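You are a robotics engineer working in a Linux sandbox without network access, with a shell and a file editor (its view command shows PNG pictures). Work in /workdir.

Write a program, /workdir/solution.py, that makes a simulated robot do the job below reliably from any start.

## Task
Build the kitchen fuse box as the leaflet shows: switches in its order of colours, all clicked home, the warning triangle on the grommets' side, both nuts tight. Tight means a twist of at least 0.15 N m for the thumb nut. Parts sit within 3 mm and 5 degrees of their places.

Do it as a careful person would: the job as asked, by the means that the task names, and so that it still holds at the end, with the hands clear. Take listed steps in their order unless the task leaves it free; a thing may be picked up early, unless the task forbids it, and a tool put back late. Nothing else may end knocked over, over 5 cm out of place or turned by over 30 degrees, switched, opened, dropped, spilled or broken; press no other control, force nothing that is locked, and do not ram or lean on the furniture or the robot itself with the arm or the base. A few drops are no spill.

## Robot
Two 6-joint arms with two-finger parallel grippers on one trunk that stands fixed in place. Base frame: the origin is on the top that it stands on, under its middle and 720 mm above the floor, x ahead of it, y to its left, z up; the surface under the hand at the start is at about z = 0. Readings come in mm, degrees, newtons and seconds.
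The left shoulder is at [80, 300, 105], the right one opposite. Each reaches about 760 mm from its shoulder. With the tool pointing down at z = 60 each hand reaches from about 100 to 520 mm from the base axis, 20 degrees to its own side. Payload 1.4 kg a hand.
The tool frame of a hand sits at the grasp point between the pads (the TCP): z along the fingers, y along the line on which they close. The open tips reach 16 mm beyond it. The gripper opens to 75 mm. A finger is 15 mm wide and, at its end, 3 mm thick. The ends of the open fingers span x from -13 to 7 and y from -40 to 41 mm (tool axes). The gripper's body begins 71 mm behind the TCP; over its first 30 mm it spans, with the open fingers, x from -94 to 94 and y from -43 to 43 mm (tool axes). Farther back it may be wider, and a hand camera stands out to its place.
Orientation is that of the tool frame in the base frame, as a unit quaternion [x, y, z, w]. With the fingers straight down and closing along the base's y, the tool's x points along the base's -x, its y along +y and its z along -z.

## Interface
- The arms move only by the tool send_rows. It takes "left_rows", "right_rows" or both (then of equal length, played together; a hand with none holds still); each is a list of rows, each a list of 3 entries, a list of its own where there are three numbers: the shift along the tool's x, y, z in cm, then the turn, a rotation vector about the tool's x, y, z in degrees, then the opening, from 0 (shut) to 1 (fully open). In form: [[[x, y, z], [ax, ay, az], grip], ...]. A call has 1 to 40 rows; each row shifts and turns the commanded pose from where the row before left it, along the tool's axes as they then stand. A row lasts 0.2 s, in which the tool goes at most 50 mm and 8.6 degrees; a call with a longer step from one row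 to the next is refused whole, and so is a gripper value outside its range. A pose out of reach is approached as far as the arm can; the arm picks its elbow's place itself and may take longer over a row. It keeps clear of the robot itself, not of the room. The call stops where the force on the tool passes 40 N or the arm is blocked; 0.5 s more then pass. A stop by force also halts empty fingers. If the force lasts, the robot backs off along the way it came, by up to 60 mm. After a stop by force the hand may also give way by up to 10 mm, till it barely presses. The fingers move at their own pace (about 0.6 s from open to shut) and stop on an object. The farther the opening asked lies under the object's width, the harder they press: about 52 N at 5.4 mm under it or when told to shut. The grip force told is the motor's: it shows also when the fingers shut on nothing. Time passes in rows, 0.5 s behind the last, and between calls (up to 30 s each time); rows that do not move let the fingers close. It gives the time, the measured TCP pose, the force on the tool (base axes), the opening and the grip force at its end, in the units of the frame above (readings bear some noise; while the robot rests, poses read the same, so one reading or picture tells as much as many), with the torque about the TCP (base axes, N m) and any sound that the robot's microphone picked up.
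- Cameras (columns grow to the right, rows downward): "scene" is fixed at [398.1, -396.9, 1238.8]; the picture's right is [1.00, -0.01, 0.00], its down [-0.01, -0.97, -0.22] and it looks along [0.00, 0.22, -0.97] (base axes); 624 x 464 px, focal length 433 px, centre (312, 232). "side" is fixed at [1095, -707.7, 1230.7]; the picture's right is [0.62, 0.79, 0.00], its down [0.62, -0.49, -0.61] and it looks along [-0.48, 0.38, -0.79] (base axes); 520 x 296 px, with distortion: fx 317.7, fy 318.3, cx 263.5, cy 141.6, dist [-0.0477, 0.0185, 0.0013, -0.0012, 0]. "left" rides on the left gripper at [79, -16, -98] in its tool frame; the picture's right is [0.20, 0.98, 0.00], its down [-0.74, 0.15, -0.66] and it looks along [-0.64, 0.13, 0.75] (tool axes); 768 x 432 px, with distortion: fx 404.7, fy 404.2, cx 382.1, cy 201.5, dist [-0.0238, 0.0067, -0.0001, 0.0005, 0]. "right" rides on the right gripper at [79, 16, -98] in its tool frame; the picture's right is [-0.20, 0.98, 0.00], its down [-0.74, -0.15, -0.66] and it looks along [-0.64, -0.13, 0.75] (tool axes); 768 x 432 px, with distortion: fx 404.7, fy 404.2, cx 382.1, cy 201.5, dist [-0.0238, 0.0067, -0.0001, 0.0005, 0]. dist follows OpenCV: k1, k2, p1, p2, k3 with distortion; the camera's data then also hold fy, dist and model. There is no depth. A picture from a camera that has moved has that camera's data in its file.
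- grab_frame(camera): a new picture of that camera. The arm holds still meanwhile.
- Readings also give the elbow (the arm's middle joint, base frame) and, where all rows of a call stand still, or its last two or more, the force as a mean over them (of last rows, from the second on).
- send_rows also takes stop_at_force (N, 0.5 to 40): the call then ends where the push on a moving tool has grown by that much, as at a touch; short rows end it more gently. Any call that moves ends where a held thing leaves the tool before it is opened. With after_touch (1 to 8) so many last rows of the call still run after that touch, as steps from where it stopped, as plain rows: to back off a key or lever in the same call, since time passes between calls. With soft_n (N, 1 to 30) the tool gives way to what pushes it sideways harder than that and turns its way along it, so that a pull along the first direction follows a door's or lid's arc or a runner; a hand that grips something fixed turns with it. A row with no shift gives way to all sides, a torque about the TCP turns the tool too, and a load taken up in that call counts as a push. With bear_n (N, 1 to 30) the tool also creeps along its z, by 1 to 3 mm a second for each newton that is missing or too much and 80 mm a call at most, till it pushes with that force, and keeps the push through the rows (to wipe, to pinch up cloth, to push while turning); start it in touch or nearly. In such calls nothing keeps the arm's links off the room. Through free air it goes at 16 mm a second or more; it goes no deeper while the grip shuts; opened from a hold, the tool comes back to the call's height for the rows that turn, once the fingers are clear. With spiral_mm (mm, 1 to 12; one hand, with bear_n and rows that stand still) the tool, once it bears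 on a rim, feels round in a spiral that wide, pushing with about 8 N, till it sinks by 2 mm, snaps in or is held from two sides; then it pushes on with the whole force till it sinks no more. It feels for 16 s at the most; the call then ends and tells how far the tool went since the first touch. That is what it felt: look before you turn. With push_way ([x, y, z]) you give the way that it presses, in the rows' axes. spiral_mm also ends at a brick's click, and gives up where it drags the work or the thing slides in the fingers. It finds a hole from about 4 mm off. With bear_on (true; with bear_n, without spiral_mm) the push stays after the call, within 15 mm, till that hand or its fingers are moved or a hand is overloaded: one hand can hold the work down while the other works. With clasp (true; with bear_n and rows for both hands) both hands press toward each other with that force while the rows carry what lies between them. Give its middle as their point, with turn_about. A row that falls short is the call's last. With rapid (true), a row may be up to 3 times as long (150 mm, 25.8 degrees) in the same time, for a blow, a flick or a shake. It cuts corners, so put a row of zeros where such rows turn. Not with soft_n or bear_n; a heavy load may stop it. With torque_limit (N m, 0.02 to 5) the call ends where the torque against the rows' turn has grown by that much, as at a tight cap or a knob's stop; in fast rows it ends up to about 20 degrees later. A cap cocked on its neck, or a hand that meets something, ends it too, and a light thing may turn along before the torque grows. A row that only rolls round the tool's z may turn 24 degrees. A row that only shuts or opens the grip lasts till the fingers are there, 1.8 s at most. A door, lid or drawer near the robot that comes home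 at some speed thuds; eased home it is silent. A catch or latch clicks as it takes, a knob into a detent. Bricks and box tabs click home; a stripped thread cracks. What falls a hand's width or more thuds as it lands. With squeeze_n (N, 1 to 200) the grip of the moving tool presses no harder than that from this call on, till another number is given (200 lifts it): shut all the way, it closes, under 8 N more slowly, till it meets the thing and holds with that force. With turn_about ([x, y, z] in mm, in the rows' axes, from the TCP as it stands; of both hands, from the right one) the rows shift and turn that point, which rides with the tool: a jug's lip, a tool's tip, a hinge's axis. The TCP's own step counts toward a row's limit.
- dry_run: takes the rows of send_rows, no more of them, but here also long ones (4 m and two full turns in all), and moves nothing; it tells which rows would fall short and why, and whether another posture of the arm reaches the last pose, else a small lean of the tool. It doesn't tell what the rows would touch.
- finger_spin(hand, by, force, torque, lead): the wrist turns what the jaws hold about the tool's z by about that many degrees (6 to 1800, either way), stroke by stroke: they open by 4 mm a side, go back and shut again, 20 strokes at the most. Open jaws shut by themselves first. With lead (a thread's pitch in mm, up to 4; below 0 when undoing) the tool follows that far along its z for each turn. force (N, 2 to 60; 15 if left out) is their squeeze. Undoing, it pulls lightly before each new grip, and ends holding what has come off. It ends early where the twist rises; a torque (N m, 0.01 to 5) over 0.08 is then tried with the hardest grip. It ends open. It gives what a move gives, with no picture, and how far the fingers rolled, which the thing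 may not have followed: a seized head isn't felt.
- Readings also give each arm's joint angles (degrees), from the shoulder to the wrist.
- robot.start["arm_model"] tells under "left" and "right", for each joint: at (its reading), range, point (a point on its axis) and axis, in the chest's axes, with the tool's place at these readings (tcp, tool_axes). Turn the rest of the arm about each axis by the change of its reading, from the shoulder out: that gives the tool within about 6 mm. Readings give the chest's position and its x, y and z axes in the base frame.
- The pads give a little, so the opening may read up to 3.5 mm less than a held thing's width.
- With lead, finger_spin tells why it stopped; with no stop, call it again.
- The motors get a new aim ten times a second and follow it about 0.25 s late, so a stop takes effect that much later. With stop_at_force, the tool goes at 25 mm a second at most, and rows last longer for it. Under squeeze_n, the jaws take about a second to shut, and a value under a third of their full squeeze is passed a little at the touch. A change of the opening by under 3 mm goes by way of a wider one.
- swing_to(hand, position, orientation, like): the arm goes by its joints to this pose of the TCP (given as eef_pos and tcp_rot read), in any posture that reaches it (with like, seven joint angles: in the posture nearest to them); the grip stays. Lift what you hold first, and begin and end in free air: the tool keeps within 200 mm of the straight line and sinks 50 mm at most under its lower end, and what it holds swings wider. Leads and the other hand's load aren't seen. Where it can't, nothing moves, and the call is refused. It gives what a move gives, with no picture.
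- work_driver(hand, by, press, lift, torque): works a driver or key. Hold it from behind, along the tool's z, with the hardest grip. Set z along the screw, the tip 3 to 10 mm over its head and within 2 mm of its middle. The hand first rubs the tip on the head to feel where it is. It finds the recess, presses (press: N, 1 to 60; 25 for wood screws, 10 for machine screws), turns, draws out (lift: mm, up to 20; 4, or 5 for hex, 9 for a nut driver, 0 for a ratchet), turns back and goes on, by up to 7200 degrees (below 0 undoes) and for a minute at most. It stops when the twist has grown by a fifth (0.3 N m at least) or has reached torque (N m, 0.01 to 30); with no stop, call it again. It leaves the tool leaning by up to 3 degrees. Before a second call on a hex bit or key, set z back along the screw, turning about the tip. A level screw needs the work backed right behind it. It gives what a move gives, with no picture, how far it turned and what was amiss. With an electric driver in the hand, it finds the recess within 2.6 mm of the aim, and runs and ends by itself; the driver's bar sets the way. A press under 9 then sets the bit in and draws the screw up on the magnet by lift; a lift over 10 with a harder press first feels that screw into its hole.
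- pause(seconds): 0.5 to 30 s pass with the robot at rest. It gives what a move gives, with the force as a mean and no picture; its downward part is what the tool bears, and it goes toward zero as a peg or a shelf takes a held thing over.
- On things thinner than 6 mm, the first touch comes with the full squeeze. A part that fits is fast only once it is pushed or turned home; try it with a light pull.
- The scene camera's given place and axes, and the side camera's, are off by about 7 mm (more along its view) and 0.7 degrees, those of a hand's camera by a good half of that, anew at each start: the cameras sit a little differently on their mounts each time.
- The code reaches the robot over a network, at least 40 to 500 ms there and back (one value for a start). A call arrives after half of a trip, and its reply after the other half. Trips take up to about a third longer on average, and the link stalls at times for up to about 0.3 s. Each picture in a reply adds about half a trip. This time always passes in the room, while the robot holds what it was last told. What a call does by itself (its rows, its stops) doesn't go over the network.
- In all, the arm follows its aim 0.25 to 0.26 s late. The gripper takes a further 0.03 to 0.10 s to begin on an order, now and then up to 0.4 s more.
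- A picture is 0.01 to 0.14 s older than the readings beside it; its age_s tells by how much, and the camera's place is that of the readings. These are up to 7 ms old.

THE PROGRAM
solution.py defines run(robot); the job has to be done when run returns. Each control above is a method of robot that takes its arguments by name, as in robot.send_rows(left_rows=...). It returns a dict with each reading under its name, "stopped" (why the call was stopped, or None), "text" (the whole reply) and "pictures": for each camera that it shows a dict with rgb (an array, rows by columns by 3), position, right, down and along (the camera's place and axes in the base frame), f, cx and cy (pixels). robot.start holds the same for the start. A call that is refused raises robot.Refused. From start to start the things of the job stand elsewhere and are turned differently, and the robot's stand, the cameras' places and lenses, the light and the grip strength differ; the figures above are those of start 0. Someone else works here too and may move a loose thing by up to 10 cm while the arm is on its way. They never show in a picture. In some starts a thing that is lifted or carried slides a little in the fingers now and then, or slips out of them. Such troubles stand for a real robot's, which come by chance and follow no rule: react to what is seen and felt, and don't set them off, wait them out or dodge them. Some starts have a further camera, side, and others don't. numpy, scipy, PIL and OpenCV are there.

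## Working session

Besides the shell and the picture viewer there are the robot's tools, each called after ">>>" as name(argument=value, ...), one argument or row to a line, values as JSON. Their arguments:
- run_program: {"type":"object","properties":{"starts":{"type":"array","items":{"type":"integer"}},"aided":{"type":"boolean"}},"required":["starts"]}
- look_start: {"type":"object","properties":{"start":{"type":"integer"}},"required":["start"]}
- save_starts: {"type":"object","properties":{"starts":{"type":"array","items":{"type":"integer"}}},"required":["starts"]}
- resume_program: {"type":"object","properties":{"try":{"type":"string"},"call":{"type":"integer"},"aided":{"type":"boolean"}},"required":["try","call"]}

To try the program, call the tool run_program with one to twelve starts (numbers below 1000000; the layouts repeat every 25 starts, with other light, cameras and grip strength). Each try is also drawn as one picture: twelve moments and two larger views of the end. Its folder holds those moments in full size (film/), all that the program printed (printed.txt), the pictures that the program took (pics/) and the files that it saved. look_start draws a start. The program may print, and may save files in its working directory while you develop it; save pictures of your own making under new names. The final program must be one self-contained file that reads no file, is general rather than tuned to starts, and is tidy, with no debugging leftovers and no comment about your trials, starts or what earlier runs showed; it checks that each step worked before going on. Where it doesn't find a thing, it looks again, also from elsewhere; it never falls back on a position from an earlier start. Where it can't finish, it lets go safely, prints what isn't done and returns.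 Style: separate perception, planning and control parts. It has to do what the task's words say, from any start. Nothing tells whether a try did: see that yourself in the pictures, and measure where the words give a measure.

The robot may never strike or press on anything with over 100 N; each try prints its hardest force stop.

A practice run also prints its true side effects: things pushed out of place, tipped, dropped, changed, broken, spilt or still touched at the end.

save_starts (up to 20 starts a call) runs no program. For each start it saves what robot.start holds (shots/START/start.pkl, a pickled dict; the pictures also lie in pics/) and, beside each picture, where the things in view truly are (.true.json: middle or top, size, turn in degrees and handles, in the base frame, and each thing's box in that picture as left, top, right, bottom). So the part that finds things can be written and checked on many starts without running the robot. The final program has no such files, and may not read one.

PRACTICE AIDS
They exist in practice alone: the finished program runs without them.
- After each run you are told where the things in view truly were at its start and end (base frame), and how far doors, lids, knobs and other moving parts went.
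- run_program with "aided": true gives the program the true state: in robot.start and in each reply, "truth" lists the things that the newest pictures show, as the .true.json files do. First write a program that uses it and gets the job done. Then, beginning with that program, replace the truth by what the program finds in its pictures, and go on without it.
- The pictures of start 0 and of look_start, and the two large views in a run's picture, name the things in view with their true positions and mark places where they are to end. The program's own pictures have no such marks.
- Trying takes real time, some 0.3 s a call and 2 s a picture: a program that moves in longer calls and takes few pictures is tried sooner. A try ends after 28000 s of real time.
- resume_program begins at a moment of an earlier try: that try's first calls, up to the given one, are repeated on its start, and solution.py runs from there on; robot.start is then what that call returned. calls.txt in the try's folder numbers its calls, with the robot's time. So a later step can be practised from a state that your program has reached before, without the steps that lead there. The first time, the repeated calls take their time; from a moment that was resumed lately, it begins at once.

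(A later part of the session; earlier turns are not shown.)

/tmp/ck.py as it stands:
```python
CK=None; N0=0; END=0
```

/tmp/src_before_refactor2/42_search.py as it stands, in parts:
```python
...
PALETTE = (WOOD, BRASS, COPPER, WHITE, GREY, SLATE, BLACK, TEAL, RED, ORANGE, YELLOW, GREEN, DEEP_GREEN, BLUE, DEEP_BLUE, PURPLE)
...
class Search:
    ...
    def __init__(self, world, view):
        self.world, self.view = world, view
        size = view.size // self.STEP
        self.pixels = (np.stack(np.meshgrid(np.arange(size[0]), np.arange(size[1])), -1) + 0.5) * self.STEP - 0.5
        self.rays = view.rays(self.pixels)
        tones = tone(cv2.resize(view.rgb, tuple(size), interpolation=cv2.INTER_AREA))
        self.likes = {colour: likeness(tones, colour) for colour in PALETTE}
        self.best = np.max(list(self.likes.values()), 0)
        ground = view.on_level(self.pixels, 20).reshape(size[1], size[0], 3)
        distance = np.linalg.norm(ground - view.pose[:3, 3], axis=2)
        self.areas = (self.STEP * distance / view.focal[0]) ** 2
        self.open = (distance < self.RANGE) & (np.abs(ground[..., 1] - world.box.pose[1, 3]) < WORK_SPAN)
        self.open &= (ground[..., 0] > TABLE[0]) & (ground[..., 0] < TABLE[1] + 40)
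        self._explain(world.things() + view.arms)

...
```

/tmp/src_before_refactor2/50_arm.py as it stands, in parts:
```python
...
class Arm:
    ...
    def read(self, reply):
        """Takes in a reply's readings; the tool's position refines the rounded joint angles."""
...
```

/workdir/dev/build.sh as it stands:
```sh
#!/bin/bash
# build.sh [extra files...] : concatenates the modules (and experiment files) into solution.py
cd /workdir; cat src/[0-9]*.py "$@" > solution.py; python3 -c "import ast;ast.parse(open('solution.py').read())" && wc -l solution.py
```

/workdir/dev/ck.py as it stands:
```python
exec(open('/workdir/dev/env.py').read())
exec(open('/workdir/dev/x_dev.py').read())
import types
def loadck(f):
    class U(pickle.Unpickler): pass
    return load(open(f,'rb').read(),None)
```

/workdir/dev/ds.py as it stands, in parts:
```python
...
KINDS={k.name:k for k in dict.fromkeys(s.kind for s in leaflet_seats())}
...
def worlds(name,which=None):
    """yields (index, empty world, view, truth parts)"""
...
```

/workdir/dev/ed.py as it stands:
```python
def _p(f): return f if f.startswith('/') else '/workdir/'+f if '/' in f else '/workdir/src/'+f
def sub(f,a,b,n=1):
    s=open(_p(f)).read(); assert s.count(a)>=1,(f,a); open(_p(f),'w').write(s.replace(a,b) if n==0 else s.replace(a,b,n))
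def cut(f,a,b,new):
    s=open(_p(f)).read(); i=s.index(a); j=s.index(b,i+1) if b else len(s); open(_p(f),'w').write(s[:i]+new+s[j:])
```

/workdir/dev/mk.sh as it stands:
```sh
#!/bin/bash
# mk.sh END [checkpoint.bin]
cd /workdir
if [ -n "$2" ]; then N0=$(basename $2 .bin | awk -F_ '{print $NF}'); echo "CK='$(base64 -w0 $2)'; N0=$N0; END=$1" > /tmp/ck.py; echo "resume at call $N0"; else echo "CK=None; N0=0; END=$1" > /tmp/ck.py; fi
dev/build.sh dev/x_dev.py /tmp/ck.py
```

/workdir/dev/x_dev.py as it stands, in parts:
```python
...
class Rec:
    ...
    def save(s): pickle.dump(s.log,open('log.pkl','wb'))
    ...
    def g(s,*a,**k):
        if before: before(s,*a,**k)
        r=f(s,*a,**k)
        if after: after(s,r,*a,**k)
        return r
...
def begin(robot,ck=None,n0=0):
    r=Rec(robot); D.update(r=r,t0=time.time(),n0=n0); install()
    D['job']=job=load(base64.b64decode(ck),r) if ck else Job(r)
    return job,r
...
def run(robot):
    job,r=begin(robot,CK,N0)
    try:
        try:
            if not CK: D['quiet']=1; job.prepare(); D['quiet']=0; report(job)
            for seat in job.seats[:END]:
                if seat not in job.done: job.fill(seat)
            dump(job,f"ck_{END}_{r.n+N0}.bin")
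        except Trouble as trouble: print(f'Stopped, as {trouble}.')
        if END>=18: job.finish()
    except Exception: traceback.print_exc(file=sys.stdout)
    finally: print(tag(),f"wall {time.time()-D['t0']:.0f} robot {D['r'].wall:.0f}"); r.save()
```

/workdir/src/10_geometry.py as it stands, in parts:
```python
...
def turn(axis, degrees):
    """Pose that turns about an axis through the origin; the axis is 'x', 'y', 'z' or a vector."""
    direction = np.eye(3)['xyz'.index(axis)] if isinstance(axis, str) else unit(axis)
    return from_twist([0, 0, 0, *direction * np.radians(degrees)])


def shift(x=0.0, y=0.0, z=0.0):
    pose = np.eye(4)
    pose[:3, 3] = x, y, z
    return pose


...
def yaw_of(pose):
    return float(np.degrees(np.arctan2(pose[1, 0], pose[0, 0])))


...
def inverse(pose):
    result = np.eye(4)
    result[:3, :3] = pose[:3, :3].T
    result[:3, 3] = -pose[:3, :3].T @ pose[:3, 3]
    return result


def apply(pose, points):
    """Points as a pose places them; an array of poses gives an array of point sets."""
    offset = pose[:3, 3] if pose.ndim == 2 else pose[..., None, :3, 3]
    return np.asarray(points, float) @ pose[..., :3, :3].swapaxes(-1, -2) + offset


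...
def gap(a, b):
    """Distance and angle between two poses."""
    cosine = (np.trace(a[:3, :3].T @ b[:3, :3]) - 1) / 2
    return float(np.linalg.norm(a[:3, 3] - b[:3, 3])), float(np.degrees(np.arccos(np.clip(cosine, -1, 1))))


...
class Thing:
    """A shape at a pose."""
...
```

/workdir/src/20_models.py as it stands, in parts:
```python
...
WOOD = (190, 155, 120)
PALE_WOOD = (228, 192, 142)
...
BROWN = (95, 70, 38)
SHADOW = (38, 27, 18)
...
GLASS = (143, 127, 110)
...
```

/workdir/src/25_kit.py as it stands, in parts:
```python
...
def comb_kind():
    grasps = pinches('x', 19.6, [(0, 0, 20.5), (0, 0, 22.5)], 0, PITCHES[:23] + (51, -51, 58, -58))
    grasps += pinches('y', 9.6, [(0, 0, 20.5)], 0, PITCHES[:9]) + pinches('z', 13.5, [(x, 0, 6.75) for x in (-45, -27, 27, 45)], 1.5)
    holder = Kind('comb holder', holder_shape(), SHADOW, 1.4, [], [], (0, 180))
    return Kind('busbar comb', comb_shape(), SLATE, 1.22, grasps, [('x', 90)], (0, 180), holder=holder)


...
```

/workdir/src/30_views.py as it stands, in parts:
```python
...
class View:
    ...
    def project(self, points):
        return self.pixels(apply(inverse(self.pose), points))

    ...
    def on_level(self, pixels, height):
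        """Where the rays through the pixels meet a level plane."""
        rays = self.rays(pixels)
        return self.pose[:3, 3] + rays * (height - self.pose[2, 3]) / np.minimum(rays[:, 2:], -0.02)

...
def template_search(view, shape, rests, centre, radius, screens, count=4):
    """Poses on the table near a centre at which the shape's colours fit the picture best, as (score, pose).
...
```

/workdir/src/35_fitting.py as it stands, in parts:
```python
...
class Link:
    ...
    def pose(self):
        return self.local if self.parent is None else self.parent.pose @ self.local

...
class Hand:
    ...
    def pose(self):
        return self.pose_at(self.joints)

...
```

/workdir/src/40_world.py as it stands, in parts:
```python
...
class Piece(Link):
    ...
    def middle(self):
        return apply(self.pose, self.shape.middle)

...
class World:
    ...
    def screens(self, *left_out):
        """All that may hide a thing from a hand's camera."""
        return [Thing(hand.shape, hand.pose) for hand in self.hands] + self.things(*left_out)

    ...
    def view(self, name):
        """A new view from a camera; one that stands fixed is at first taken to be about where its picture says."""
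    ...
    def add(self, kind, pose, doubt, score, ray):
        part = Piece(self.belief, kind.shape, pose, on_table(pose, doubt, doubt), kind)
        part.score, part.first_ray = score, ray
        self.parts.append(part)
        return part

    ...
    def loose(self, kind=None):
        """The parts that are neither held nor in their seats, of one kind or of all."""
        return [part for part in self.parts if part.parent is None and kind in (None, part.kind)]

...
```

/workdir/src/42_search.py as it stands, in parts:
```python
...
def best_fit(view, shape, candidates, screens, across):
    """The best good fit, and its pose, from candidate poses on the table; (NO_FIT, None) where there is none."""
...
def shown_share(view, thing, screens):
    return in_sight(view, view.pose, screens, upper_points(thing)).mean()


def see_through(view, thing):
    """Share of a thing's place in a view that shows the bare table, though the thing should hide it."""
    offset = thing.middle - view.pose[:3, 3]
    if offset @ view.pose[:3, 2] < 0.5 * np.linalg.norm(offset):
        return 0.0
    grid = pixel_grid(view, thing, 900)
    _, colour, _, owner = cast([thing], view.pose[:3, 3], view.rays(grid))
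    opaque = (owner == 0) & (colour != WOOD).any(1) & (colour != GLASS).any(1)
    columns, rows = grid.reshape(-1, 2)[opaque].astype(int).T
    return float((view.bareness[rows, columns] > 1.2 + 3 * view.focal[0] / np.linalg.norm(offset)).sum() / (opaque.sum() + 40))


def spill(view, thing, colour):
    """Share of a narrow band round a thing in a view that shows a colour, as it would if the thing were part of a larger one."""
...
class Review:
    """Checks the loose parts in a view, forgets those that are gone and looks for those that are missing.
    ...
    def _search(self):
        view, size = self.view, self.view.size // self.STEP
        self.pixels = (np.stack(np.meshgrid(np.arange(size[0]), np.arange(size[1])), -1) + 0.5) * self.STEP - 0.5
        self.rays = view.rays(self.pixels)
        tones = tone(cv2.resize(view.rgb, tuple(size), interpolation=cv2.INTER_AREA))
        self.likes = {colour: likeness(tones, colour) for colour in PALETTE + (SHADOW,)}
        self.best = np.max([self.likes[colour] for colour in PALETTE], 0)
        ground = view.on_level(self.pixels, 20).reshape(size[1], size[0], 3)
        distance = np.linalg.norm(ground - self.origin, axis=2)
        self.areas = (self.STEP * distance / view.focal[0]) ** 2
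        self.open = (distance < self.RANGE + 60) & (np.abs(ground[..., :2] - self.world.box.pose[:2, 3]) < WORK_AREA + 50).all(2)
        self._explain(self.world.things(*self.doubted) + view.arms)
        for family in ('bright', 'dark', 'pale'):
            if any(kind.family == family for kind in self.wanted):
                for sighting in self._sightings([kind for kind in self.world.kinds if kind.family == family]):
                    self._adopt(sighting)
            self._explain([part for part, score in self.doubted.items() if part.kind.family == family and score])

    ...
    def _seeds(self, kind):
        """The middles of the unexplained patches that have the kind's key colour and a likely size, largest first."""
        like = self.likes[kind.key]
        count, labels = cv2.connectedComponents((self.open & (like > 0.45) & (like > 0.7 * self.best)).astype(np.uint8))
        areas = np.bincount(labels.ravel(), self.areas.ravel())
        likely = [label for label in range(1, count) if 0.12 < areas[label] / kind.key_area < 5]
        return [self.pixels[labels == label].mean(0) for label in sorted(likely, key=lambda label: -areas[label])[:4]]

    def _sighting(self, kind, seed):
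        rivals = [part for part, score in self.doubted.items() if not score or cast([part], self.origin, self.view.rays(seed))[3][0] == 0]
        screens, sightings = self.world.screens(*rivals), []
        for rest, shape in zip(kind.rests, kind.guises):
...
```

```bash
cd /workdir; cat src/50_arm.py
```

```text
# ======================================================================================================
# Control: one arm
# ======================================================================================================


class Trouble(Exception):
    """A step did not go as planned."""


class Friction:
    """Learns how far each joint's aim has to lead it, by direction and load."""

    def __init__(self):
        self.factors = np.array([[0, -0.1, -0.1, -0.05, 0, 0], [0.6, 1.05, 1.05, 1.15, 1.15, 0.95],
                                 [0, -0.045, 0, 0, 0, 0], [0, 0.14, 0.1, 0.2, 0, 0]]).T
        self.covariance = np.tile(np.diag([0.08, 0.25, 0.03, 0.04]) ** 2, (6, 1, 1))

    @staticmethod
    def features(directions, weight):
        load = weight - [0, 4.2, 5.2, 0.2, 0, 0]
        return np.stack([np.ones(6), directions, load, directions * load], 1)

    def lead(self, directions, weight):
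        return (self.features(directions, weight) * self.factors).sum(1)

    def learn(self, directions, weight, lags):
        self.covariance += np.diag([0.01, 0.015, 0, 0]) ** 2
        for joint, features in enumerate(self.features(directions, weight)):
            if directions[joint]:
                link = self.covariance[joint] @ features
                gain = link / (features @ link + 0.18 ** 2)
                self.factors[joint] += gain * np.clip(lags[joint] - features @ self.factors[joint], -0.6, 0.6)
                self.covariance[joint] -= np.outer(gain, link)


class Arm:
    """Moves one arm by its joints, making up for their friction and their softness."""

    STIFFNESS = np.array([80.0, 80.0, 80.0, 10.0, 10.0, 10.0])
    JUMP = np.array([0.09, 0.17, 0.17, 0.14, 0.12, 0.15])

    def __init__(self, robot, hand):
        self.robot, self.hand, self.side, self.model = robot, hand, hand.side, hand.model
        self.grip = 1.0
        self.friction = Friction()
        self.reply, self.heard, self.aim = robot.start, '', None
        self.regain_aim()

    def read(self, reply):
        """Takes in a reply's readings; the tool's position refines the rounded joint angles."""
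        self.reply = reply
        self.heard += reply.get('heard') or ''
        joints = np.array(reply[self.side + '_joint angles'])[self.model.USED]
        tool = self.model.forward(joints)
        jacobian = tool[:3, :3] @ self.model.jacobian(joints)[:3]
        miss = np.array(reply[self.side + '_eef_pos']) - tool[:3, 3]
        self.hand.moved_to(joints + jacobian.T @ np.linalg.solve(jacobian @ jacobian.T + 6 * np.eye(3), miss))
        self.hand.opening = reply[self.side + '_grip_width']

    def rows(self, postures, start):
        """Rows that take the commanded pose through the postures."""
        rows = []
        for pose in self.model.forward(np.clip(postures, *(self.model.limits + [0.7, -0.7]).T)):
            count = int(max(gap(start, pose)[0] / 48, gap(start, pose)[1] / 8.4)) + 1
            for remaining in range(count, 0, -1):
                step = to_twist(inverse(start) @ pose) / remaining
                rows.append([(step[:3] / 10).tolist(), np.degrees(step[3:]).tolist(), float(self.grip)])
                start = start @ from_twist(step)
        return rows

    def send(self, postures, **limits):
        rows = self.rows(postures, self.aim)
        for first in range(0, len(rows), 40):
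            batch = rows[first:first + 40]
            reply = self.robot.send_rows(**{self.side + '_rows': batch}, **limits)
            for move, rotation, _ in batch:
                self.aim = self.aim @ from_twist(np.r_[np.array(move) * 10, np.radians(rotation)])
            self.read(reply)
            if reply['stopped'] or 'out of reach' in reply['text']:
                self.regain_aim()
                raise Trouble(reply['stopped'] or 'the arm fell short')

    def regain_aim(self):
        """Gives the arm a known aim where it stands; rows only tell changes, so their small losses add up."""
        aim = self.model.forward(self.hand.joints + self.lead(self.hand.joints))
        try:
            self.read(self.robot.swing_to(hand=self.side, position=aim[:3, 3].tolist(), like=self.reply[self.side + '_joint angles'],
                                          orientation=Rotation.from_matrix(aim[:3, :3]).as_quat().tolist()))
        except self.robot.Refused:
            pass
        self.aim = aim

    def lead(self, joints, directions=0.0):
        return self.friction.lead(np.zeros(6) + directions, self.model.weight(joints))

    def follow(self, postures, learn=True):
        """Goes through the postures and comes to rest at the last, with no pull left on the joints."""
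        path = np.vstack([self.hand.joints, postures])
        directions = np.clip(np.diff(path, axis=0) / 0.03, -1, 1)
        aims = [joints + self.lead(joints, way) for joints, way in zip(path[1:], directions)]
        first = path[0] + self.lead(path[0], 0.8 * directions[0])
        self.send([first] + aims + [aims[-1]] * 3 + [path[-1] + self.lead(path[-1])])
        if learn:
            run = path[-1] - path[max(0, len(path) - 5)]
            sure = (np.abs(run) > 0.5) & (run * directions[-1] >= np.abs(run))
            self.friction.learn(np.where(sure, directions[-1], 0), self.model.weight(path[-1]), aims[-1] - self.hand.joints)

    def straight(self, pose, step=6.0, learn=True):
        """Moves the tool along a straight line to where it truly has the pose."""
        distance, angle = gap(self.hand.pose, pose)
        postures = [leaned(self.hand, stage, 15, 1.5) for stage in between(self.hand.pose, pose, int(max(distance, 3 * angle) / step) + 1)]
        if any(posture is None for posture in postures):
            raise Trouble('the pose is out of reach')
        self.follow(postures, learn)

    def settle(self, pose, point, tolerance, tries=10):
        """Nudges the tool to a pose with as few joints as will do, since each moves in small jumps.

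        What counts is the error at a point of the tool's frame; the tolerance is a twist in the room's axes.
        """
        subsets, stuck = np.array(list(itertools.product([False, True], repeat=6))[1:]), np.zeros(6)
        for attempt in range(tries + 1):
            here = self.hand.pose @ shift(*point)
            scale = np.kron(np.eye(2), here[:3, :3]) / tolerance[:, None]
            error = scale @ to_twist(inverse(here) @ pose @ shift(*point))
            if np.abs(error).max() < 1 + 0.05 * attempt or attempt == tries:
                return float(np.abs(error).max())
            jacobian = scale @ adjoint(shift(*np.negative(point))) @ self.model.jacobian(self.hand.joints)
            options = []
            for subset in subsets:
                step = np.zeros(6)
                step[subset] = np.linalg.lstsq(jacobian[:, subset], error, rcond=None)[0]
                step = np.sign(step) * np.maximum(np.abs(step), 1.3 * self.JUMP)
                options.append((((error - jacobian @ step) ** 2).sum() + ((jacobian * self.JUMP * subset) ** 2).sum(), step))
            step = min(options, key=lambda option: option[0])[1]
            start = self.hand.joints
            aim = start + step + self.lead(start, np.sign(step)) + np.where(stuck * step > 0, stuck, 0)
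            kick = np.sign(step) * np.maximum(0.45 - np.abs(step), 0)
            self.send([aim + kick, aim, aim, start + step + self.lead(start)])
            stayed = (self.hand.joints - start) * step < 0.3 * step ** 2
            stuck = np.where(step == 0, stuck, np.clip(stuck + 0.2 * np.sign(step), -0.8, 0.8) * stayed)

    def give(self, joints, force, point):
        """By how much the joints' aims must lie beyond a posture for a point of the tool to push down with a force."""
        force = -force * self.hand.pose_at(joints)[2, :3]
        torques = np.degrees(self.model.jacobian(joints)).T @ np.r_[force, np.cross(point, force)] / 1000
        return np.degrees(torques / self.STIFFNESS)

    def sweep(self, poses, force, point, limit):
        """Rolls through the poses while pushing down; tells whether the twist against it reached a limit, in N m."""
        path = np.vstack([self.hand.joints, self.hand.readings_for(poses)])
        directions = np.clip(np.diff(path, axis=0) / 0.1, -1, 1)
        aims = [joints + self.lead(joints, way) + self.give(joints, force, point) for joints, way in zip(path[1:], directions)]
        try:
            self.send(aims + [aims[-1]] * 2, torque_limit=limit)
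        except Trouble as trouble:
            if 'torque' in str(trouble) or 'twist' in str(trouble):
                return True
            raise
        twist = np.radians(path[-1] - self.hand.joints)[5] * self.STIFFNESS[5]
        self.relax()
        return twist > limit

    def push(self, pose, force, point):
        """Pushes down with a point of the tool, which stands about at the pose; a tremor frees the joints' friction."""
        joints = self.hand.readings_for(pose)
        aim = joints + self.give(joints, force, point)
        self.send([aim + self.lead(joints, way) for way in (0.7, -0.7, 0.7, -0.7, 0)])

    def relax(self):
        self.send([self.hand.joints + self.lead(self.hand.joints)] * 2)

    def set_grip(self, opening, squeeze=200):
        self.grip = float(np.clip(opening / FULL_OPENING, 0, 1))
        self.read(self.robot.send_rows(**{self.side + '_rows': [[[0, 0, 0], [0, 0, 0], self.grip]]}, squeeze_n=squeeze))
```

```bash
cd /workdir; python3 - <<'E'
exec(open('/workdir/dev/ed.py').read())
s='src/42_search.py'
sub(s,'''        """The middles of the unexplained patches that have the kind's key colour and a likely size, largest first."""
''','''        """The middles of the unexplained patches that have the kind's key colour and a likely size, largest first.

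        A holder has no such patch; it is screwed down square to the box, and its pattern is scanned for.
        """
        if not kind.grasps:
            headings = [turn('z', yaw_of(self.world.box.pose) + angle) for angle in (0, 90)]
            centre = self.view.on_level(self.view.size * [0.5, 0.4], 0)[0, :2]
            found = template_search(self.view, kind.shape, headings, centre, 220, self.world.screens(), 1)
            return [self.view.project(apply(pose, kind.key_point)) for score, pose in found if score > 0.3]
''')
sub(s,"for colour in PALETTE + (SHADOW,)}","for colour in PALETTE}")
sub(s,"self.best = np.max([self.likes[colour] for colour in PALETTE], 0)","self.best = np.max(list(self.likes.values()), 0)")
E
cat > /tmp/a.py <<'E'
import sys; R=sys.argv[1:]; sys.argv=sys.argv[:1]; __name__='x'; exec(open('/workdir/dev/ds.py').read())
H=KINDS['busbar comb'].holder
for r in R:
    for i,w,v,parts in worlds(f'027_start{r}'):
        for k,t in parts: p=w.add(k,t.pose,1,2,np.zeros(3)); p.parent=w.box; p.local=inverse(w.box.pose)@t.pose
        w.kinds=[H]; t=Thing(H.shape,w.box.pose@shift(-265,-53,-w.box.pose[2,3])); d=np.linalg.norm(t.middle-v.pose[:3,3]); sh=shown_share(v,t,w.screens())
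        t0=time.time(); Review(w,v); got=w.loose()
        if got or d<500 and sh>.7: print(r,i,f'd{d:.0f} s{sh:.1f} {time.time()-t0:.1f}s',[(apply(inverse(w.box.pose),p.middle)[:2].round(),round(p.score,2)) for p in got])
E
export OMP_NUM_THREADS=1 OPENBLAS_NUM_THREADS=1; python3 /tmp/a.py 0 1 > /tmp/o1 & python3 /tmp/a.py 2 3 >/tmp/o2; wait; cat /tmp/o1 /tmp/o2 | sed 's/array//; s/np.float..//' | tr '\n' ';'
```

```text
0 0 d336 s1.0 0.7s [];0 1 d302 s1.0 0.6s [];0 13 d380 s1.0 1.0s [];0 19 d341 s1.0 0.5s [];0 22 d497 s1.0 0.2s [];1 13 d475 s0.8 0.5s [];1 14 d395 s0.9 0.2s [];2 2 d398 s0.8 0.8s [];2 11 d314 s1.0 0.6s [];2 12 d324 s0.9 0.7s [];3 5 d318 s0.9 0.7s [];3 6 d379 s0.8 0.7s [];3 11 d312 s1.0 0.3s [];3 12 d404 s1.0 0.4s [];3 16 d472 s1.0 0.3s [];3 17 d382 s0.9 0.7s [];3 27 d403 s0.8 0.3s [];3 30 d428 s1.0 0.2s [];
```

```bash
cd /workdir; cat > /tmp/a.py <<'E'
import sys; R=sys.argv[1:]; sys.argv=sys.argv[:1]; __name__='x'; exec(open('/workdir/dev/ds.py').read())
H=KINDS['busbar comb'].holder
for r,I in ((0,[0,1,13,19]),(2,[11,12]),(3,[5,11,12])):
    for i,w,v,parts in worlds(f'027_start{r}',I):
        for k,t in parts: p=w.add(k,t.pose,1,2,np.zeros(3)); p.parent=w.box; p.local=inverse(w.box.pose)@t.pose
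        t=Thing(H.shape,w.box.pose@shift(-265,-53,-w.box.pose[2,3]))
        hs=[turn('z',yaw_of(w.box.pose))]; c=v.on_level(v.size*[.5,.4],0)[0,:2]
        f=template_search(v,H.shape,hs,c,220,w.screens(),1); g=template_search(v,H.shape,hs,t.middle[:2],24,w.screens(),1)
        fit,p=best_fit(v,H.shape,[g[0][1]],w.screens(),4)
        print(r,i,(t.middle[:2]-c).round(),'wide',f'{f[0][0]:.2f}',round(gap(f[0][1],t.pose)[0]),'near',f'{g[0][0]:.2f}',round(gap(g[0][1],t.pose)[0]),fit,f'see {see_through(v,Thing(H.shape,p if p is not None else t.pose)):.2f} spill {spill(v,t,H.key):.2f}')
E
export OMP_NUM_THREADS=1 OPENBLAS_NUM_THREADS=1; python3 /tmp/a.py
```

```text
0 0 [-69.  49.] wide 0.36 7 near 0.43 7 edges 0.39 of 459, colours 0.91 see 0.40 spill 0.03
0 1 [-132.   21.] wide 0.33 12 near 0.35 8 edges 0.52 of 457, colours 0.87 see 0.32 spill 0.00
0 13 [ -23. -108.] wide 0.33 5 near 0.35 5 edges 0.51 of 495, colours 0.88 see 0.15 spill 0.00
0 19 [-222.    4.] wide 0.33 17 near 0.35 5 edges 0.54 of 437, colours 0.91 see 0.40 spill 0.01
2 11 [-114.   31.] wide 0.31 1 near 0.35 3 edges 0.61 of 466, colours 0.88 see 0.40 spill 0.00
2 12 [-109.  119.] wide 0.37 5 near 0.37 14 edges 0.45 of 491, colours 0.86 see 0.33 spill 0.00
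3 5 [-146.   39.] wide 0.31 5 near 0.40 3 edges 0.47 of 440, colours 0.89 see 0.47 spill 0.00
3 11 [-127. -113.] wide 0.29 5 near 0.34 20 edges 0.37 of 479, colours 0.64 see 0.53 spill 0.00
3 12 [ -22. -220.] wide 0.38 3 near 0.34 4 edges 0.67 of 479, colours 0.86 see 0.44 spill 0.00
```

```bash
cd /workdir; python3 - <<'E'
exec(open('/workdir/dev/ed.py').read())
s='src/42_search.py'
sub(s,"opaque = (owner == 0) & (colour != WOOD).any(1) & (colour != GLASS).any(1)","opaque = (owner == 0) & (colour[:, None] != [WOOD, PALE_WOOD, BROWN, GLASS]).any(2).all(1)")
sub(s,"for score, pose in found if score > 0.3]","for score, pose in found if score > 0.27]")
sub('src/25_kit.py','SHADOW, 1.4','SHADOW, 1.35')
E
cat > /tmp/a.py <<'E'
import sys; R=sys.argv[1:]; sys.argv=sys.argv[:1]; __name__='x'; exec(open('/workdir/dev/ds.py').read())
H=KINDS['busbar comb'].holder
for r in R:
    for i,w,v,parts in worlds(f'027_start{r}'):
        for k,t in parts: p=w.add(k,t.pose,1,2,np.zeros(3)); p.parent=w.box; p.local=inverse(w.box.pose)@t.pose
        w.kinds=[H]; t=Thing(H.shape,w.box.pose@shift(-265,-53,-w.box.pose[2,3])); d=np.linalg.norm(t.middle-v.pose[:3,3]); sh=shown_share(v,t,w.screens())
        t0=time.time(); Review(w,v); got=w.loose()
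        if got or d<500 and sh>.7: print(r,i,f'd{d:.0f} s{sh:.1f}',[(apply(inverse(w.box.pose),p.middle)[:2].round(),f'{p.score:.2f}') for p in got])
E
export OMP_NUM_THREADS=1 OPENBLAS_NUM_THREADS=1; python3 /tmp/a.py 0 1 > /tmp/o1 & python3 /tmp/a.py 2 3 >/tmp/o2; wait; cat /tmp/o1 /tmp/o2 | sed 's/array//; s/np.float..//' | tr '\n' ';'; dev/mk.sh 18
```

```text
0 0 d336 s1.0 [(([-268.,  -37.]), '0.95')];0 1 d302 s1.0 [(([-257.,  -53.]), '0.94')];0 13 d380 s1.0 [(([-274.,  -54.]), '0.93')];0 18 d528 s1.0 [(([-266.,  -54.]), '1.26')];0 19 d341 s1.0 [];0 22 d497 s1.0 [];1 13 d475 s0.8 [(([-267.,  -51.]), '1.09')];1 14 d395 s0.9 [];2 2 d398 s0.8 [(([-268.,  -54.]), '1.21')];2 9 d400 s0.7 [(([-291.,  -50.]), '0.99')];2 11 d314 s1.0 [];2 12 d324 s0.9 [(([-279.,  -53.]), '0.97')];3 5 d318 s0.9 [(([-265.,  -53.]), '0.99')];3 6 d379 s0.8 [(([-265.,  -53.]), '1.08')];3 11 d312 s1.0 [];3 12 d404 s1.0 [];3 16 d472 s1.0 [];3 17 d382 s0.9 [];3 27 d403 s0.8 [];3 30 d428 s1.0 [];2971 solution.py
```

```bash
cd /workdir; python3 - <<'E'
exec(open('/workdir/dev/ed.py').read())
x='dev/x_dev.py'
sub(x,'''    job,r=begin(robot,CK,N0)
    try:''','''    out=sys.stdout; sys.stdout=open('trace.txt','w',buffering=1)
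    job,r=begin(robot,CK,N0)
    try:''')
sub(x,'''robot {D['r'].wall:.0f}"); r.save()''','''robot {D['r'].wall:.0f}"); r.save(); sys.stdout=out; L=open('trace.txt').read().split('\\n'); print(f"done {len(job.done)} retries {sum(l.startswith('Trying') for l in L)}",*[l[:160] for l in L[-3:]],sep='|')''')
E
dev/mk.sh 18
```

```text
2972 solution.py
```

>>> run_program(
  starts=[0,1,2,6],
  aided=true,
)

```text
start 0: the program ran to its end; ended at 1371 s after 499 calls; force stops 0; side effects: fb earth is still touched; picture: runs/028_start0/film.png
truly, at the start (base frame, mm): busbar comb middle [97.0, 127.0, 5.0], turned -54.0 degrees; cable grommet middle [178.0, -248.0, 10.0], turned 167.0 degrees; cable grommet middle [187.0, -358.0, 10.0], turned -32.0 degrees; fuse box cover middle [623.0, -469.0, 34.0], turned -174.0 degrees; red main switch middle [589.0, 159.0, 41.0], turned 19.0 degrees; surge protector base middle [449.0, 232.0, 29.0], turned 143.0 degrees; black leakage switch middle [173.0, 314.0, 41.0], turned 157.0 degrees; purple hob breaker middle [355.0, 99.0, 41.0], turned -87.0 degrees; blue oven breaker middle [298.0, -12.0, 41.0], turned -87.0 degrees; yellow socket breaker middle [361.0, 213.0, 41.0], turned -119.0 degrees; orange fridge breaker middle [349.0, 48.0, 41.0], turned -86.0 degrees; green light breaker middle [397.0, 149.0, 41.0], turned -86.0 degrees; surge cartridge middle [237.0, 179.0, 12.0], turned 174.0 degrees; blue neutral bar middle [305.0, -387.0, 12.0], turned -61.0 degrees; green earth bar middle [526.0, 287.0, 12.0], turned -115.0 degrees; clear window middle [388.0, -568.0, 9.0], turned -18.0 degrees
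truly, at the end (base frame, mm): busbar comb middle [97.0, 127.0, 5.0], turned -54.0 degrees; cable grommet middle [178.0, -248.0, 10.0], turned 167.0 degrees; cable grommet middle [187.0, -358.0, 10.0], turned -32.0 degrees; fuse box cover middle [623.0, -469.0, 34.0], turned -174.0 degrees; red main switch middle [589.0, 159.0, 41.0], turned 19.0 degrees; surge protector base middle [449.0, 232.0, 29.0], turned 143.0 degrees; black leakage switch middle [173.0, 314.0, 41.0], turned 157.0 degrees; purple hob breaker middle [355.0, 99.0, 41.0], turned -87.0 degrees; blue oven breaker middle [298.0, -12.0, 41.0], turned -87.0 degrees; yellow socket breaker middle [361.0, 213.0, 41.0], turned -119.0 degrees; orange fridge breaker middle [349.0, 48.0, 41.0], turned -86.0 degrees; green light breaker middle [397.0, 149.0, 41.0], turned -86.0 degrees; surge cartridge middle [237.0, 179.0, 12.0], turned 174.0 degrees; blue neutral bar middle [394.0, -155.0, 28.0], turned -90.0 degrees; green earth bar middle [141.0, -115.0, 36.0], turned 149.0 degrees; clear window middle [388.0, -568.0, 9.0], turned -18.0 degrees
done 1 retries 16|Not done: green earth bar, cable grommet, cable grommet, red main switch, surge protector base, black leakage switch, purple breaker, blue breaker, yellow break|[499 t=1371] wall 1559 robot 1151|

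start 1: the program ran to its end; ended at 2917 s after 1237 calls; force stops 0; side effects: none; picture: runs/028_start1/film.png
truly, at the start (base frame, mm): busbar comb middle [100.0, -134.0, 5.0], turned 6.0 degrees; cable grommet middle [153.0, -327.0, 10.0], turned -18.0 degrees; cable grommet middle [197.0, -128.0, 10.0], turned -157.0 degrees; fuse box cover middle [559.0, -464.0, 34.0], turned -2.0 degrees; red main switch middle [487.0, 305.0, 41.0], turned 15.0 degrees; surge protector base middle [401.0, 292.0, 29.0], turned 40.0 degrees; black leakage switch middle [305.0, 312.0, 41.0], turned -133.0 degrees; purple hob breaker middle [398.0, 97.0, 41.0], turned -96.0 degrees; blue oven breaker middle [371.0, -3.0, 41.0], turned -68.0 degrees; yellow socket breaker middle [416.0, 219.0, 41.0], turned -89.0 degrees; orange fridge breaker middle [362.0, 49.0, 41.0], turned -93.0 degrees; green light breaker middle [393.0, 156.0, 41.0], turned -80.0 degrees; surge cartridge middle [187.0, 234.0, 12.0], turned 140.0 degrees; blue neutral bar middle [224.0, -10.0, 12.0], turned -75.0 degrees; green earth bar middle [289.0, 217.0, 12.0], turned -129.0 degrees; clear window middle [302.0, -444.0, 9.0], turned -71.0 degrees
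truly, at the end (base frame, mm): busbar comb middle [294.0, -217.0, 72.0], turned 89.0 degrees; cable grommet middle [246.0, -180.0, 26.0], turned -90.0 degrees; cable grommet middle [246.0, -125.0, 26.0], turned -90.0 degrees; fuse box cover middle [329.0, -179.0, 71.0], turned -90.0 degrees; red main switch middle [330.0, -108.0, 59.0], turned -90.0 degrees; surge protector base middle [330.0, -135.0, 48.0], turned -90.0 degrees; black leakage switch middle [330.0, -162.0, 59.0], turned -90.0 degrees; purple hob breaker middle [330.0, -189.0, 59.0], turned -90.0 degrees; blue oven breaker middle [330.0, -207.0, 59.0], turned -90.0 degrees; yellow socket breaker middle [330.0, -225.0, 59.0], turned -90.0 degrees; orange fridge breaker middle [330.0, -243.0, 59.0], turned -90.0 degrees; green light breaker middle [330.0, -261.0, 59.0], turned -90.0 degrees; surge cartridge middle [330.0, -135.0, 80.0], turned 90.0 degrees; blue neutral bar middle [394.0, -155.0, 28.0], turned -91.0 degrees; green earth bar middle [394.0, -235.0, 28.0], turned -90.0 degrees; clear window middle [329.0, -179.0, 110.0], turned 90.0 degrees
done 18 retries 7|The fuse box is built.|[1237 t=2917] wall 3167 robot 2723|

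start 2: the program ran to its end; ended at 780 s after 299 calls; force stops 0; side effects: none; picture: runs/028_start2/film.png
truly, at the start (base frame, mm): busbar comb middle [138.0, 115.0, 5.0], turned -64.0 degrees; cable grommet middle [201.0, -469.0, 10.0], turned -74.0 degrees; cable grommet middle [194.0, -260.0, 10.0], turned -14.0 degrees; fuse box cover middle [551.0, -513.0, 34.0], turned -59.0 degrees; red main switch middle [439.0, 301.0, 41.0], turned -28.0 degrees; surge protector base middle [544.0, 182.0, 29.0], turned -9.0 degrees; black leakage switch middle [157.0, 224.0, 41.0], turned -56.0 degrees; purple hob breaker middle [251.0, 13.0, 41.0], turned -89.0 degrees; blue oven breaker middle [298.0, -39.0, 41.0], turned -92.0 degrees; yellow socket breaker middle [260.0, 182.0, 41.0], turned -79.0 degrees; orange fridge breaker middle [411.0, 22.0, 41.0], turned -85.0 degrees; green light breaker middle [386.0, 134.0, 41.0], turned -114.0 degrees; surge cartridge middle [335.0, 344.0, 12.0], turned -91.0 degrees; blue neutral bar middle [285.0, 250.0, 12.0], turned 84.0 degrees; green earth bar middle [155.0, -186.0, 12.0], turned 170.0 degrees; clear window middle [329.0, -467.0, 9.0], turned -85.0 degrees
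truly, at the end (base frame, mm): busbar comb middle [138.0, 115.0, 5.0], turned -64.0 degrees; cable grommet middle [201.0, -469.0, 10.0], turned -74.0 degrees; cable grommet middle [194.0, -260.0, 10.0], turned -14.0 degrees; fuse box cover middle [551.0, -513.0, 34.0], turned -59.0 degrees; red main switch middle [439.0, 301.0, 41.0], turned -28.0 degrees; surge protector base middle [544.0, 182.0, 29.0], turned -9.0 degrees; black leakage switch middle [157.0, 224.0, 41.0], turned -56.0 degrees; purple hob breaker middle [251.0, 13.0, 41.0], turned -89.0 degrees; blue oven breaker middle [298.0, -39.0, 41.0], turned -92.0 degrees; yellow socket breaker middle [260.0, 182.0, 41.0], turned -79.0 degrees; orange fridge breaker middle [411.0, 22.0, 41.0], turned -85.0 degrees; green light breaker middle [386.0, 134.0, 41.0], turned -114.0 degrees; surge cartridge middle [335.0, 344.0, 12.0], turned -91.0 degrees; blue neutral bar middle [394.0, -155.0, 28.0], turned 90.0 degrees; green earth bar middle [187.0, -559.0, 12.0], turned 180.0 degrees; clear window middle [329.0, -467.0, 9.0], turned -85.0 degrees
done 1 retries 10|Not done: green earth bar, cable grommet, cable grommet, red main switch, surge protector base, black leakage switch, purple breaker, blue breaker, yellow break|[299 t=780] wall 878 robot 656|

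start 6: the program ran to its end; ended at 1013 s after 394 calls; force stops 0; side effects: none; picture: runs/028_start6/film.png
truly, at the start (base frame, mm): busbar comb middle [143.0, 134.0, 5.0], turned 12.0 degrees; cable grommet middle [271.0, -355.0, 10.0], turned 107.0 degrees; cable grommet middle [178.0, -350.0, 10.0], turned -164.0 degrees; fuse box cover middle [533.0, -470.0, 34.0], turned 92.0 degrees; red main switch middle [440.0, 124.0, 41.0], turned 2.0 degrees; surge protector base middle [239.0, 232.0, 29.0], turned -167.0 degrees; black leakage switch middle [554.0, 243.0, 41.0], turned -57.0 degrees; purple hob breaker middle [338.0, 147.0, 41.0], turned -93.0 degrees; blue oven breaker middle [377.0, 47.0, 41.0], turned -86.0 degrees; yellow socket breaker middle [422.0, 255.0, 41.0], turned -102.0 degrees; orange fridge breaker middle [346.0, 104.0, 41.0], turned -90.0 degrees; green light breaker middle [335.0, 199.0, 41.0], turned -106.0 degrees; surge cartridge middle [514.0, 331.0, 12.0], turned -6.0 degrees; blue neutral bar middle [84.0, 44.0, 12.0], turned -12.0 degrees; green earth bar middle [164.0, 13.0, 12.0], turned 118.0 degrees; clear window middle [331.0, -382.0, 9.0], turned -89.0 degrees
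truly, at the end (base frame, mm): busbar comb middle [143.0, 134.0, 5.0], turned 12.0 degrees; cable grommet middle [271.0, -355.0, 10.0], turned 107.0 degrees; cable grommet middle [178.0, -350.0, 10.0], turned -164.0 degrees; fuse box cover middle [533.0, -470.0, 34.0], turned 92.0 degrees; red main switch middle [440.0, 124.0, 41.0], turned 2.0 degrees; surge protector base middle [239.0, 232.0, 29.0], turned -167.0 degrees; black leakage switch middle [554.0, 243.0, 41.0], turned -57.0 degrees; purple hob breaker middle [338.0, 147.0, 41.0], turned -93.0 degrees; blue oven breaker middle [377.0, 47.0, 41.0], turned -86.0 degrees; yellow socket breaker middle [422.0, 255.0, 41.0], turned -102.0 degrees; orange fridge breaker middle [346.0, 104.0, 41.0], turned -90.0 degrees; green light breaker middle [335.0, 199.0, 41.0], turned -106.0 degrees; surge cartridge middle [514.0, 331.0, 12.0], turned -6.0 degrees; blue neutral bar middle [394.0, -105.0, 28.0], turned 90.0 degrees; green earth bar middle [201.0, -479.0, 12.0], turned -150.0 degrees; clear window middle [331.0, -382.0, 9.0], turned -89.0 degrees
done 1 retries 9|Not done: green earth bar, cable grommet, cable grommet, red main switch, surge protector base, black leakage switch, purple breaker, blue breaker, yellow break|[394 t=1012] wall 1133 robot 867|
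```

```bash
cd /workdir; for s in 0 1 2 6; do echo "== $s"; grep -E "^Trying|^Stopped|=== seat|surveyed|Error|Not done" runs/028_start$s/trace.txt | cut -c1-130; done
```

```text
== 0
  [162 t=518] surveyed, missing ['busbar comb'] wall 539 robot 340
[162 t=518] === seat 0 blue neutral bar wall 539 robot 340
  [182 t=562] surveyed, missing ['busbar comb'] wall 583 robot 377
Trying again, as the blue neutral bar is not seen in the fingers.
  [229 t=667] surveyed, missing ['busbar comb'] wall 713 robot 489
Trying again, as the blue neutral bar is not seen in the fingers.
Trying again, as the blue neutral bar is not seen where it was.
Trying again, as the blue neutral bar is not seen in the fingers.
[338 t=936] === seat 1 green earth bar wall 1002 robot 731
Trying again, as the green earth bar is not seen where it was.
Trying again, as the green earth bar is not seen where it was.
  [405 t=1107] surveyed, missing [] wall 1189 robot 872
Trying again, as the green earth bar is not seen in the fingers.
Trying again, as the green earth bar is not seen in the fingers.
Trying again, as the arm fell short.
Trying again, as the arm fell short.
Trying again, as the arm fell short.
Trying again, as the arm fell short.
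Trying again, as the arm fell short.
Trying again, as the arm fell short.
Trying again, as the arm fell short.
Trying again, as the arm fell short.
Stopped, as the green earth bar could not be fitted.
Not done: green earth bar, cable grommet, cable grommet, red main switch, surge protector base, black leakage switch, purple break
== 1
  [97 t=308] surveyed, missing [] wall 331 robot 182
[97 t=308] === seat 0 blue neutral bar wall 331 robot 182
Trying again, as the blue neutral bar is not seen where it was.
Trying again, as the blue neutral bar is not seen in the fingers.
Trying again, as the blue neutral bar is not seen in the fingers.
Trying again, as the blue neutral bar is not seen in the fingers.
Trying again, as the blue neutral bar is not seen in the fingers.
[256 t=669] === seat 1 green earth bar wall 773 robot 568
[285 t=728] === seat 2 cable grommet wall 840 robot 627
[313 t=793] === seat 3 cable grommet wall 909 robot 685
  [384 t=954] surveyed, missing ['thumb nut'] wall 1053 robot 801
[411 t=1015] === seat 4 red main switch wall 1122 robot 861
[442 t=1088] === seat 5 surge protector base wall 1213 robot 940
[493 t=1203] === seat 6 black leakage switch wall 1364 robot 1069
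[527 t=1276] === seat 7 purple breaker wall 1444 robot 1140
[556 t=1338] === seat 8 blue breaker wall 1521 robot 1207
[583 t=1397] === seat 9 yellow breaker wall 1600 robot 1275
[633 t=1520] === seat 10 orange breaker wall 1743 robot 1394
[666 t=1592] === seat 11 green breaker wall 1827 robot 1468
[696 t=1658] === seat 12 busbar comb wall 1897 robot 1529
[745 t=1762] === seat 13 surge cartridge wall 2010 robot 1627
Trying again, as the surge cartridge sits badly.
[804 t=1879] === seat 14 fuse box cover wall 2140 robot 1743
[869 t=2008] === seat 15 thumb nut wall 2289 robot 1879
[1035 t=2418] === seat 16 thumb nut wall 2674 robot 2250
Trying again, as the thumb nut sits badly.
[1197 t=2828] === seat 17 clear window wall 3090 robot 2651
== 2
  [79 t=250] surveyed, missing [] wall 287 robot 149
[79 t=250] === seat 0 blue neutral bar wall 287 robot 149
Trying again, as the blue neutral bar is not seen where it was.
[148 t=404] === seat 1 green earth bar wall 432 robot 269
  [155 t=420] surveyed, missing [] wall 451 robot 284
Trying again, as the green earth bar is not seen in the fingers.
Trying again, as the green earth bar is not seen in the fingers.
Trying again, as the green earth bar is not seen in the fingers.
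Trying again, as the green earth bar is not seen in the fingers.
Trying again, as the green earth bar is not seen where it was.
Trying again, as the green earth bar is not seen in the fingers.
Trying again, as the green earth bar is not seen where it was.
Trying again, as the green earth bar is not seen where it was.
Trying again, as the green earth bar is not seen where it was.
Stopped, as the green earth bar could not be fitted.
Not done: green earth bar, cable grommet, cable grommet, red main switch, surge protector base, black leakage switch, purple break
== 6
  [117 t=350] surveyed, missing ['comb holder'] wall 371 robot 213
[117 t=350] === seat 0 blue neutral bar wall 371 robot 213
Trying again, as the blue neutral bar is not seen in the fingers.
Trying again, as the blue neutral bar is not seen in the fingers.
[213 t=563] === seat 1 green earth bar wall 608 robot 428
Trying again, as the green earth bar is not seen in the fingers.
Trying again, as the green earth bar is not seen in the fingers.
Trying again, as the green earth bar is not seen in the fingers.
Trying again, as the green earth bar is not seen in the fingers.
Trying again, as the green earth bar is not seen in the fingers.
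Trying again, as the green earth bar is not seen in the fingers.
Trying again, as the green earth bar is not seen in the fingers.
Stopped, as the green earth bar could not be fitted.
Not done: green earth bar, cable grommet, cable grommet, red main switch, surge protector base, black leakage switch, purple break
```

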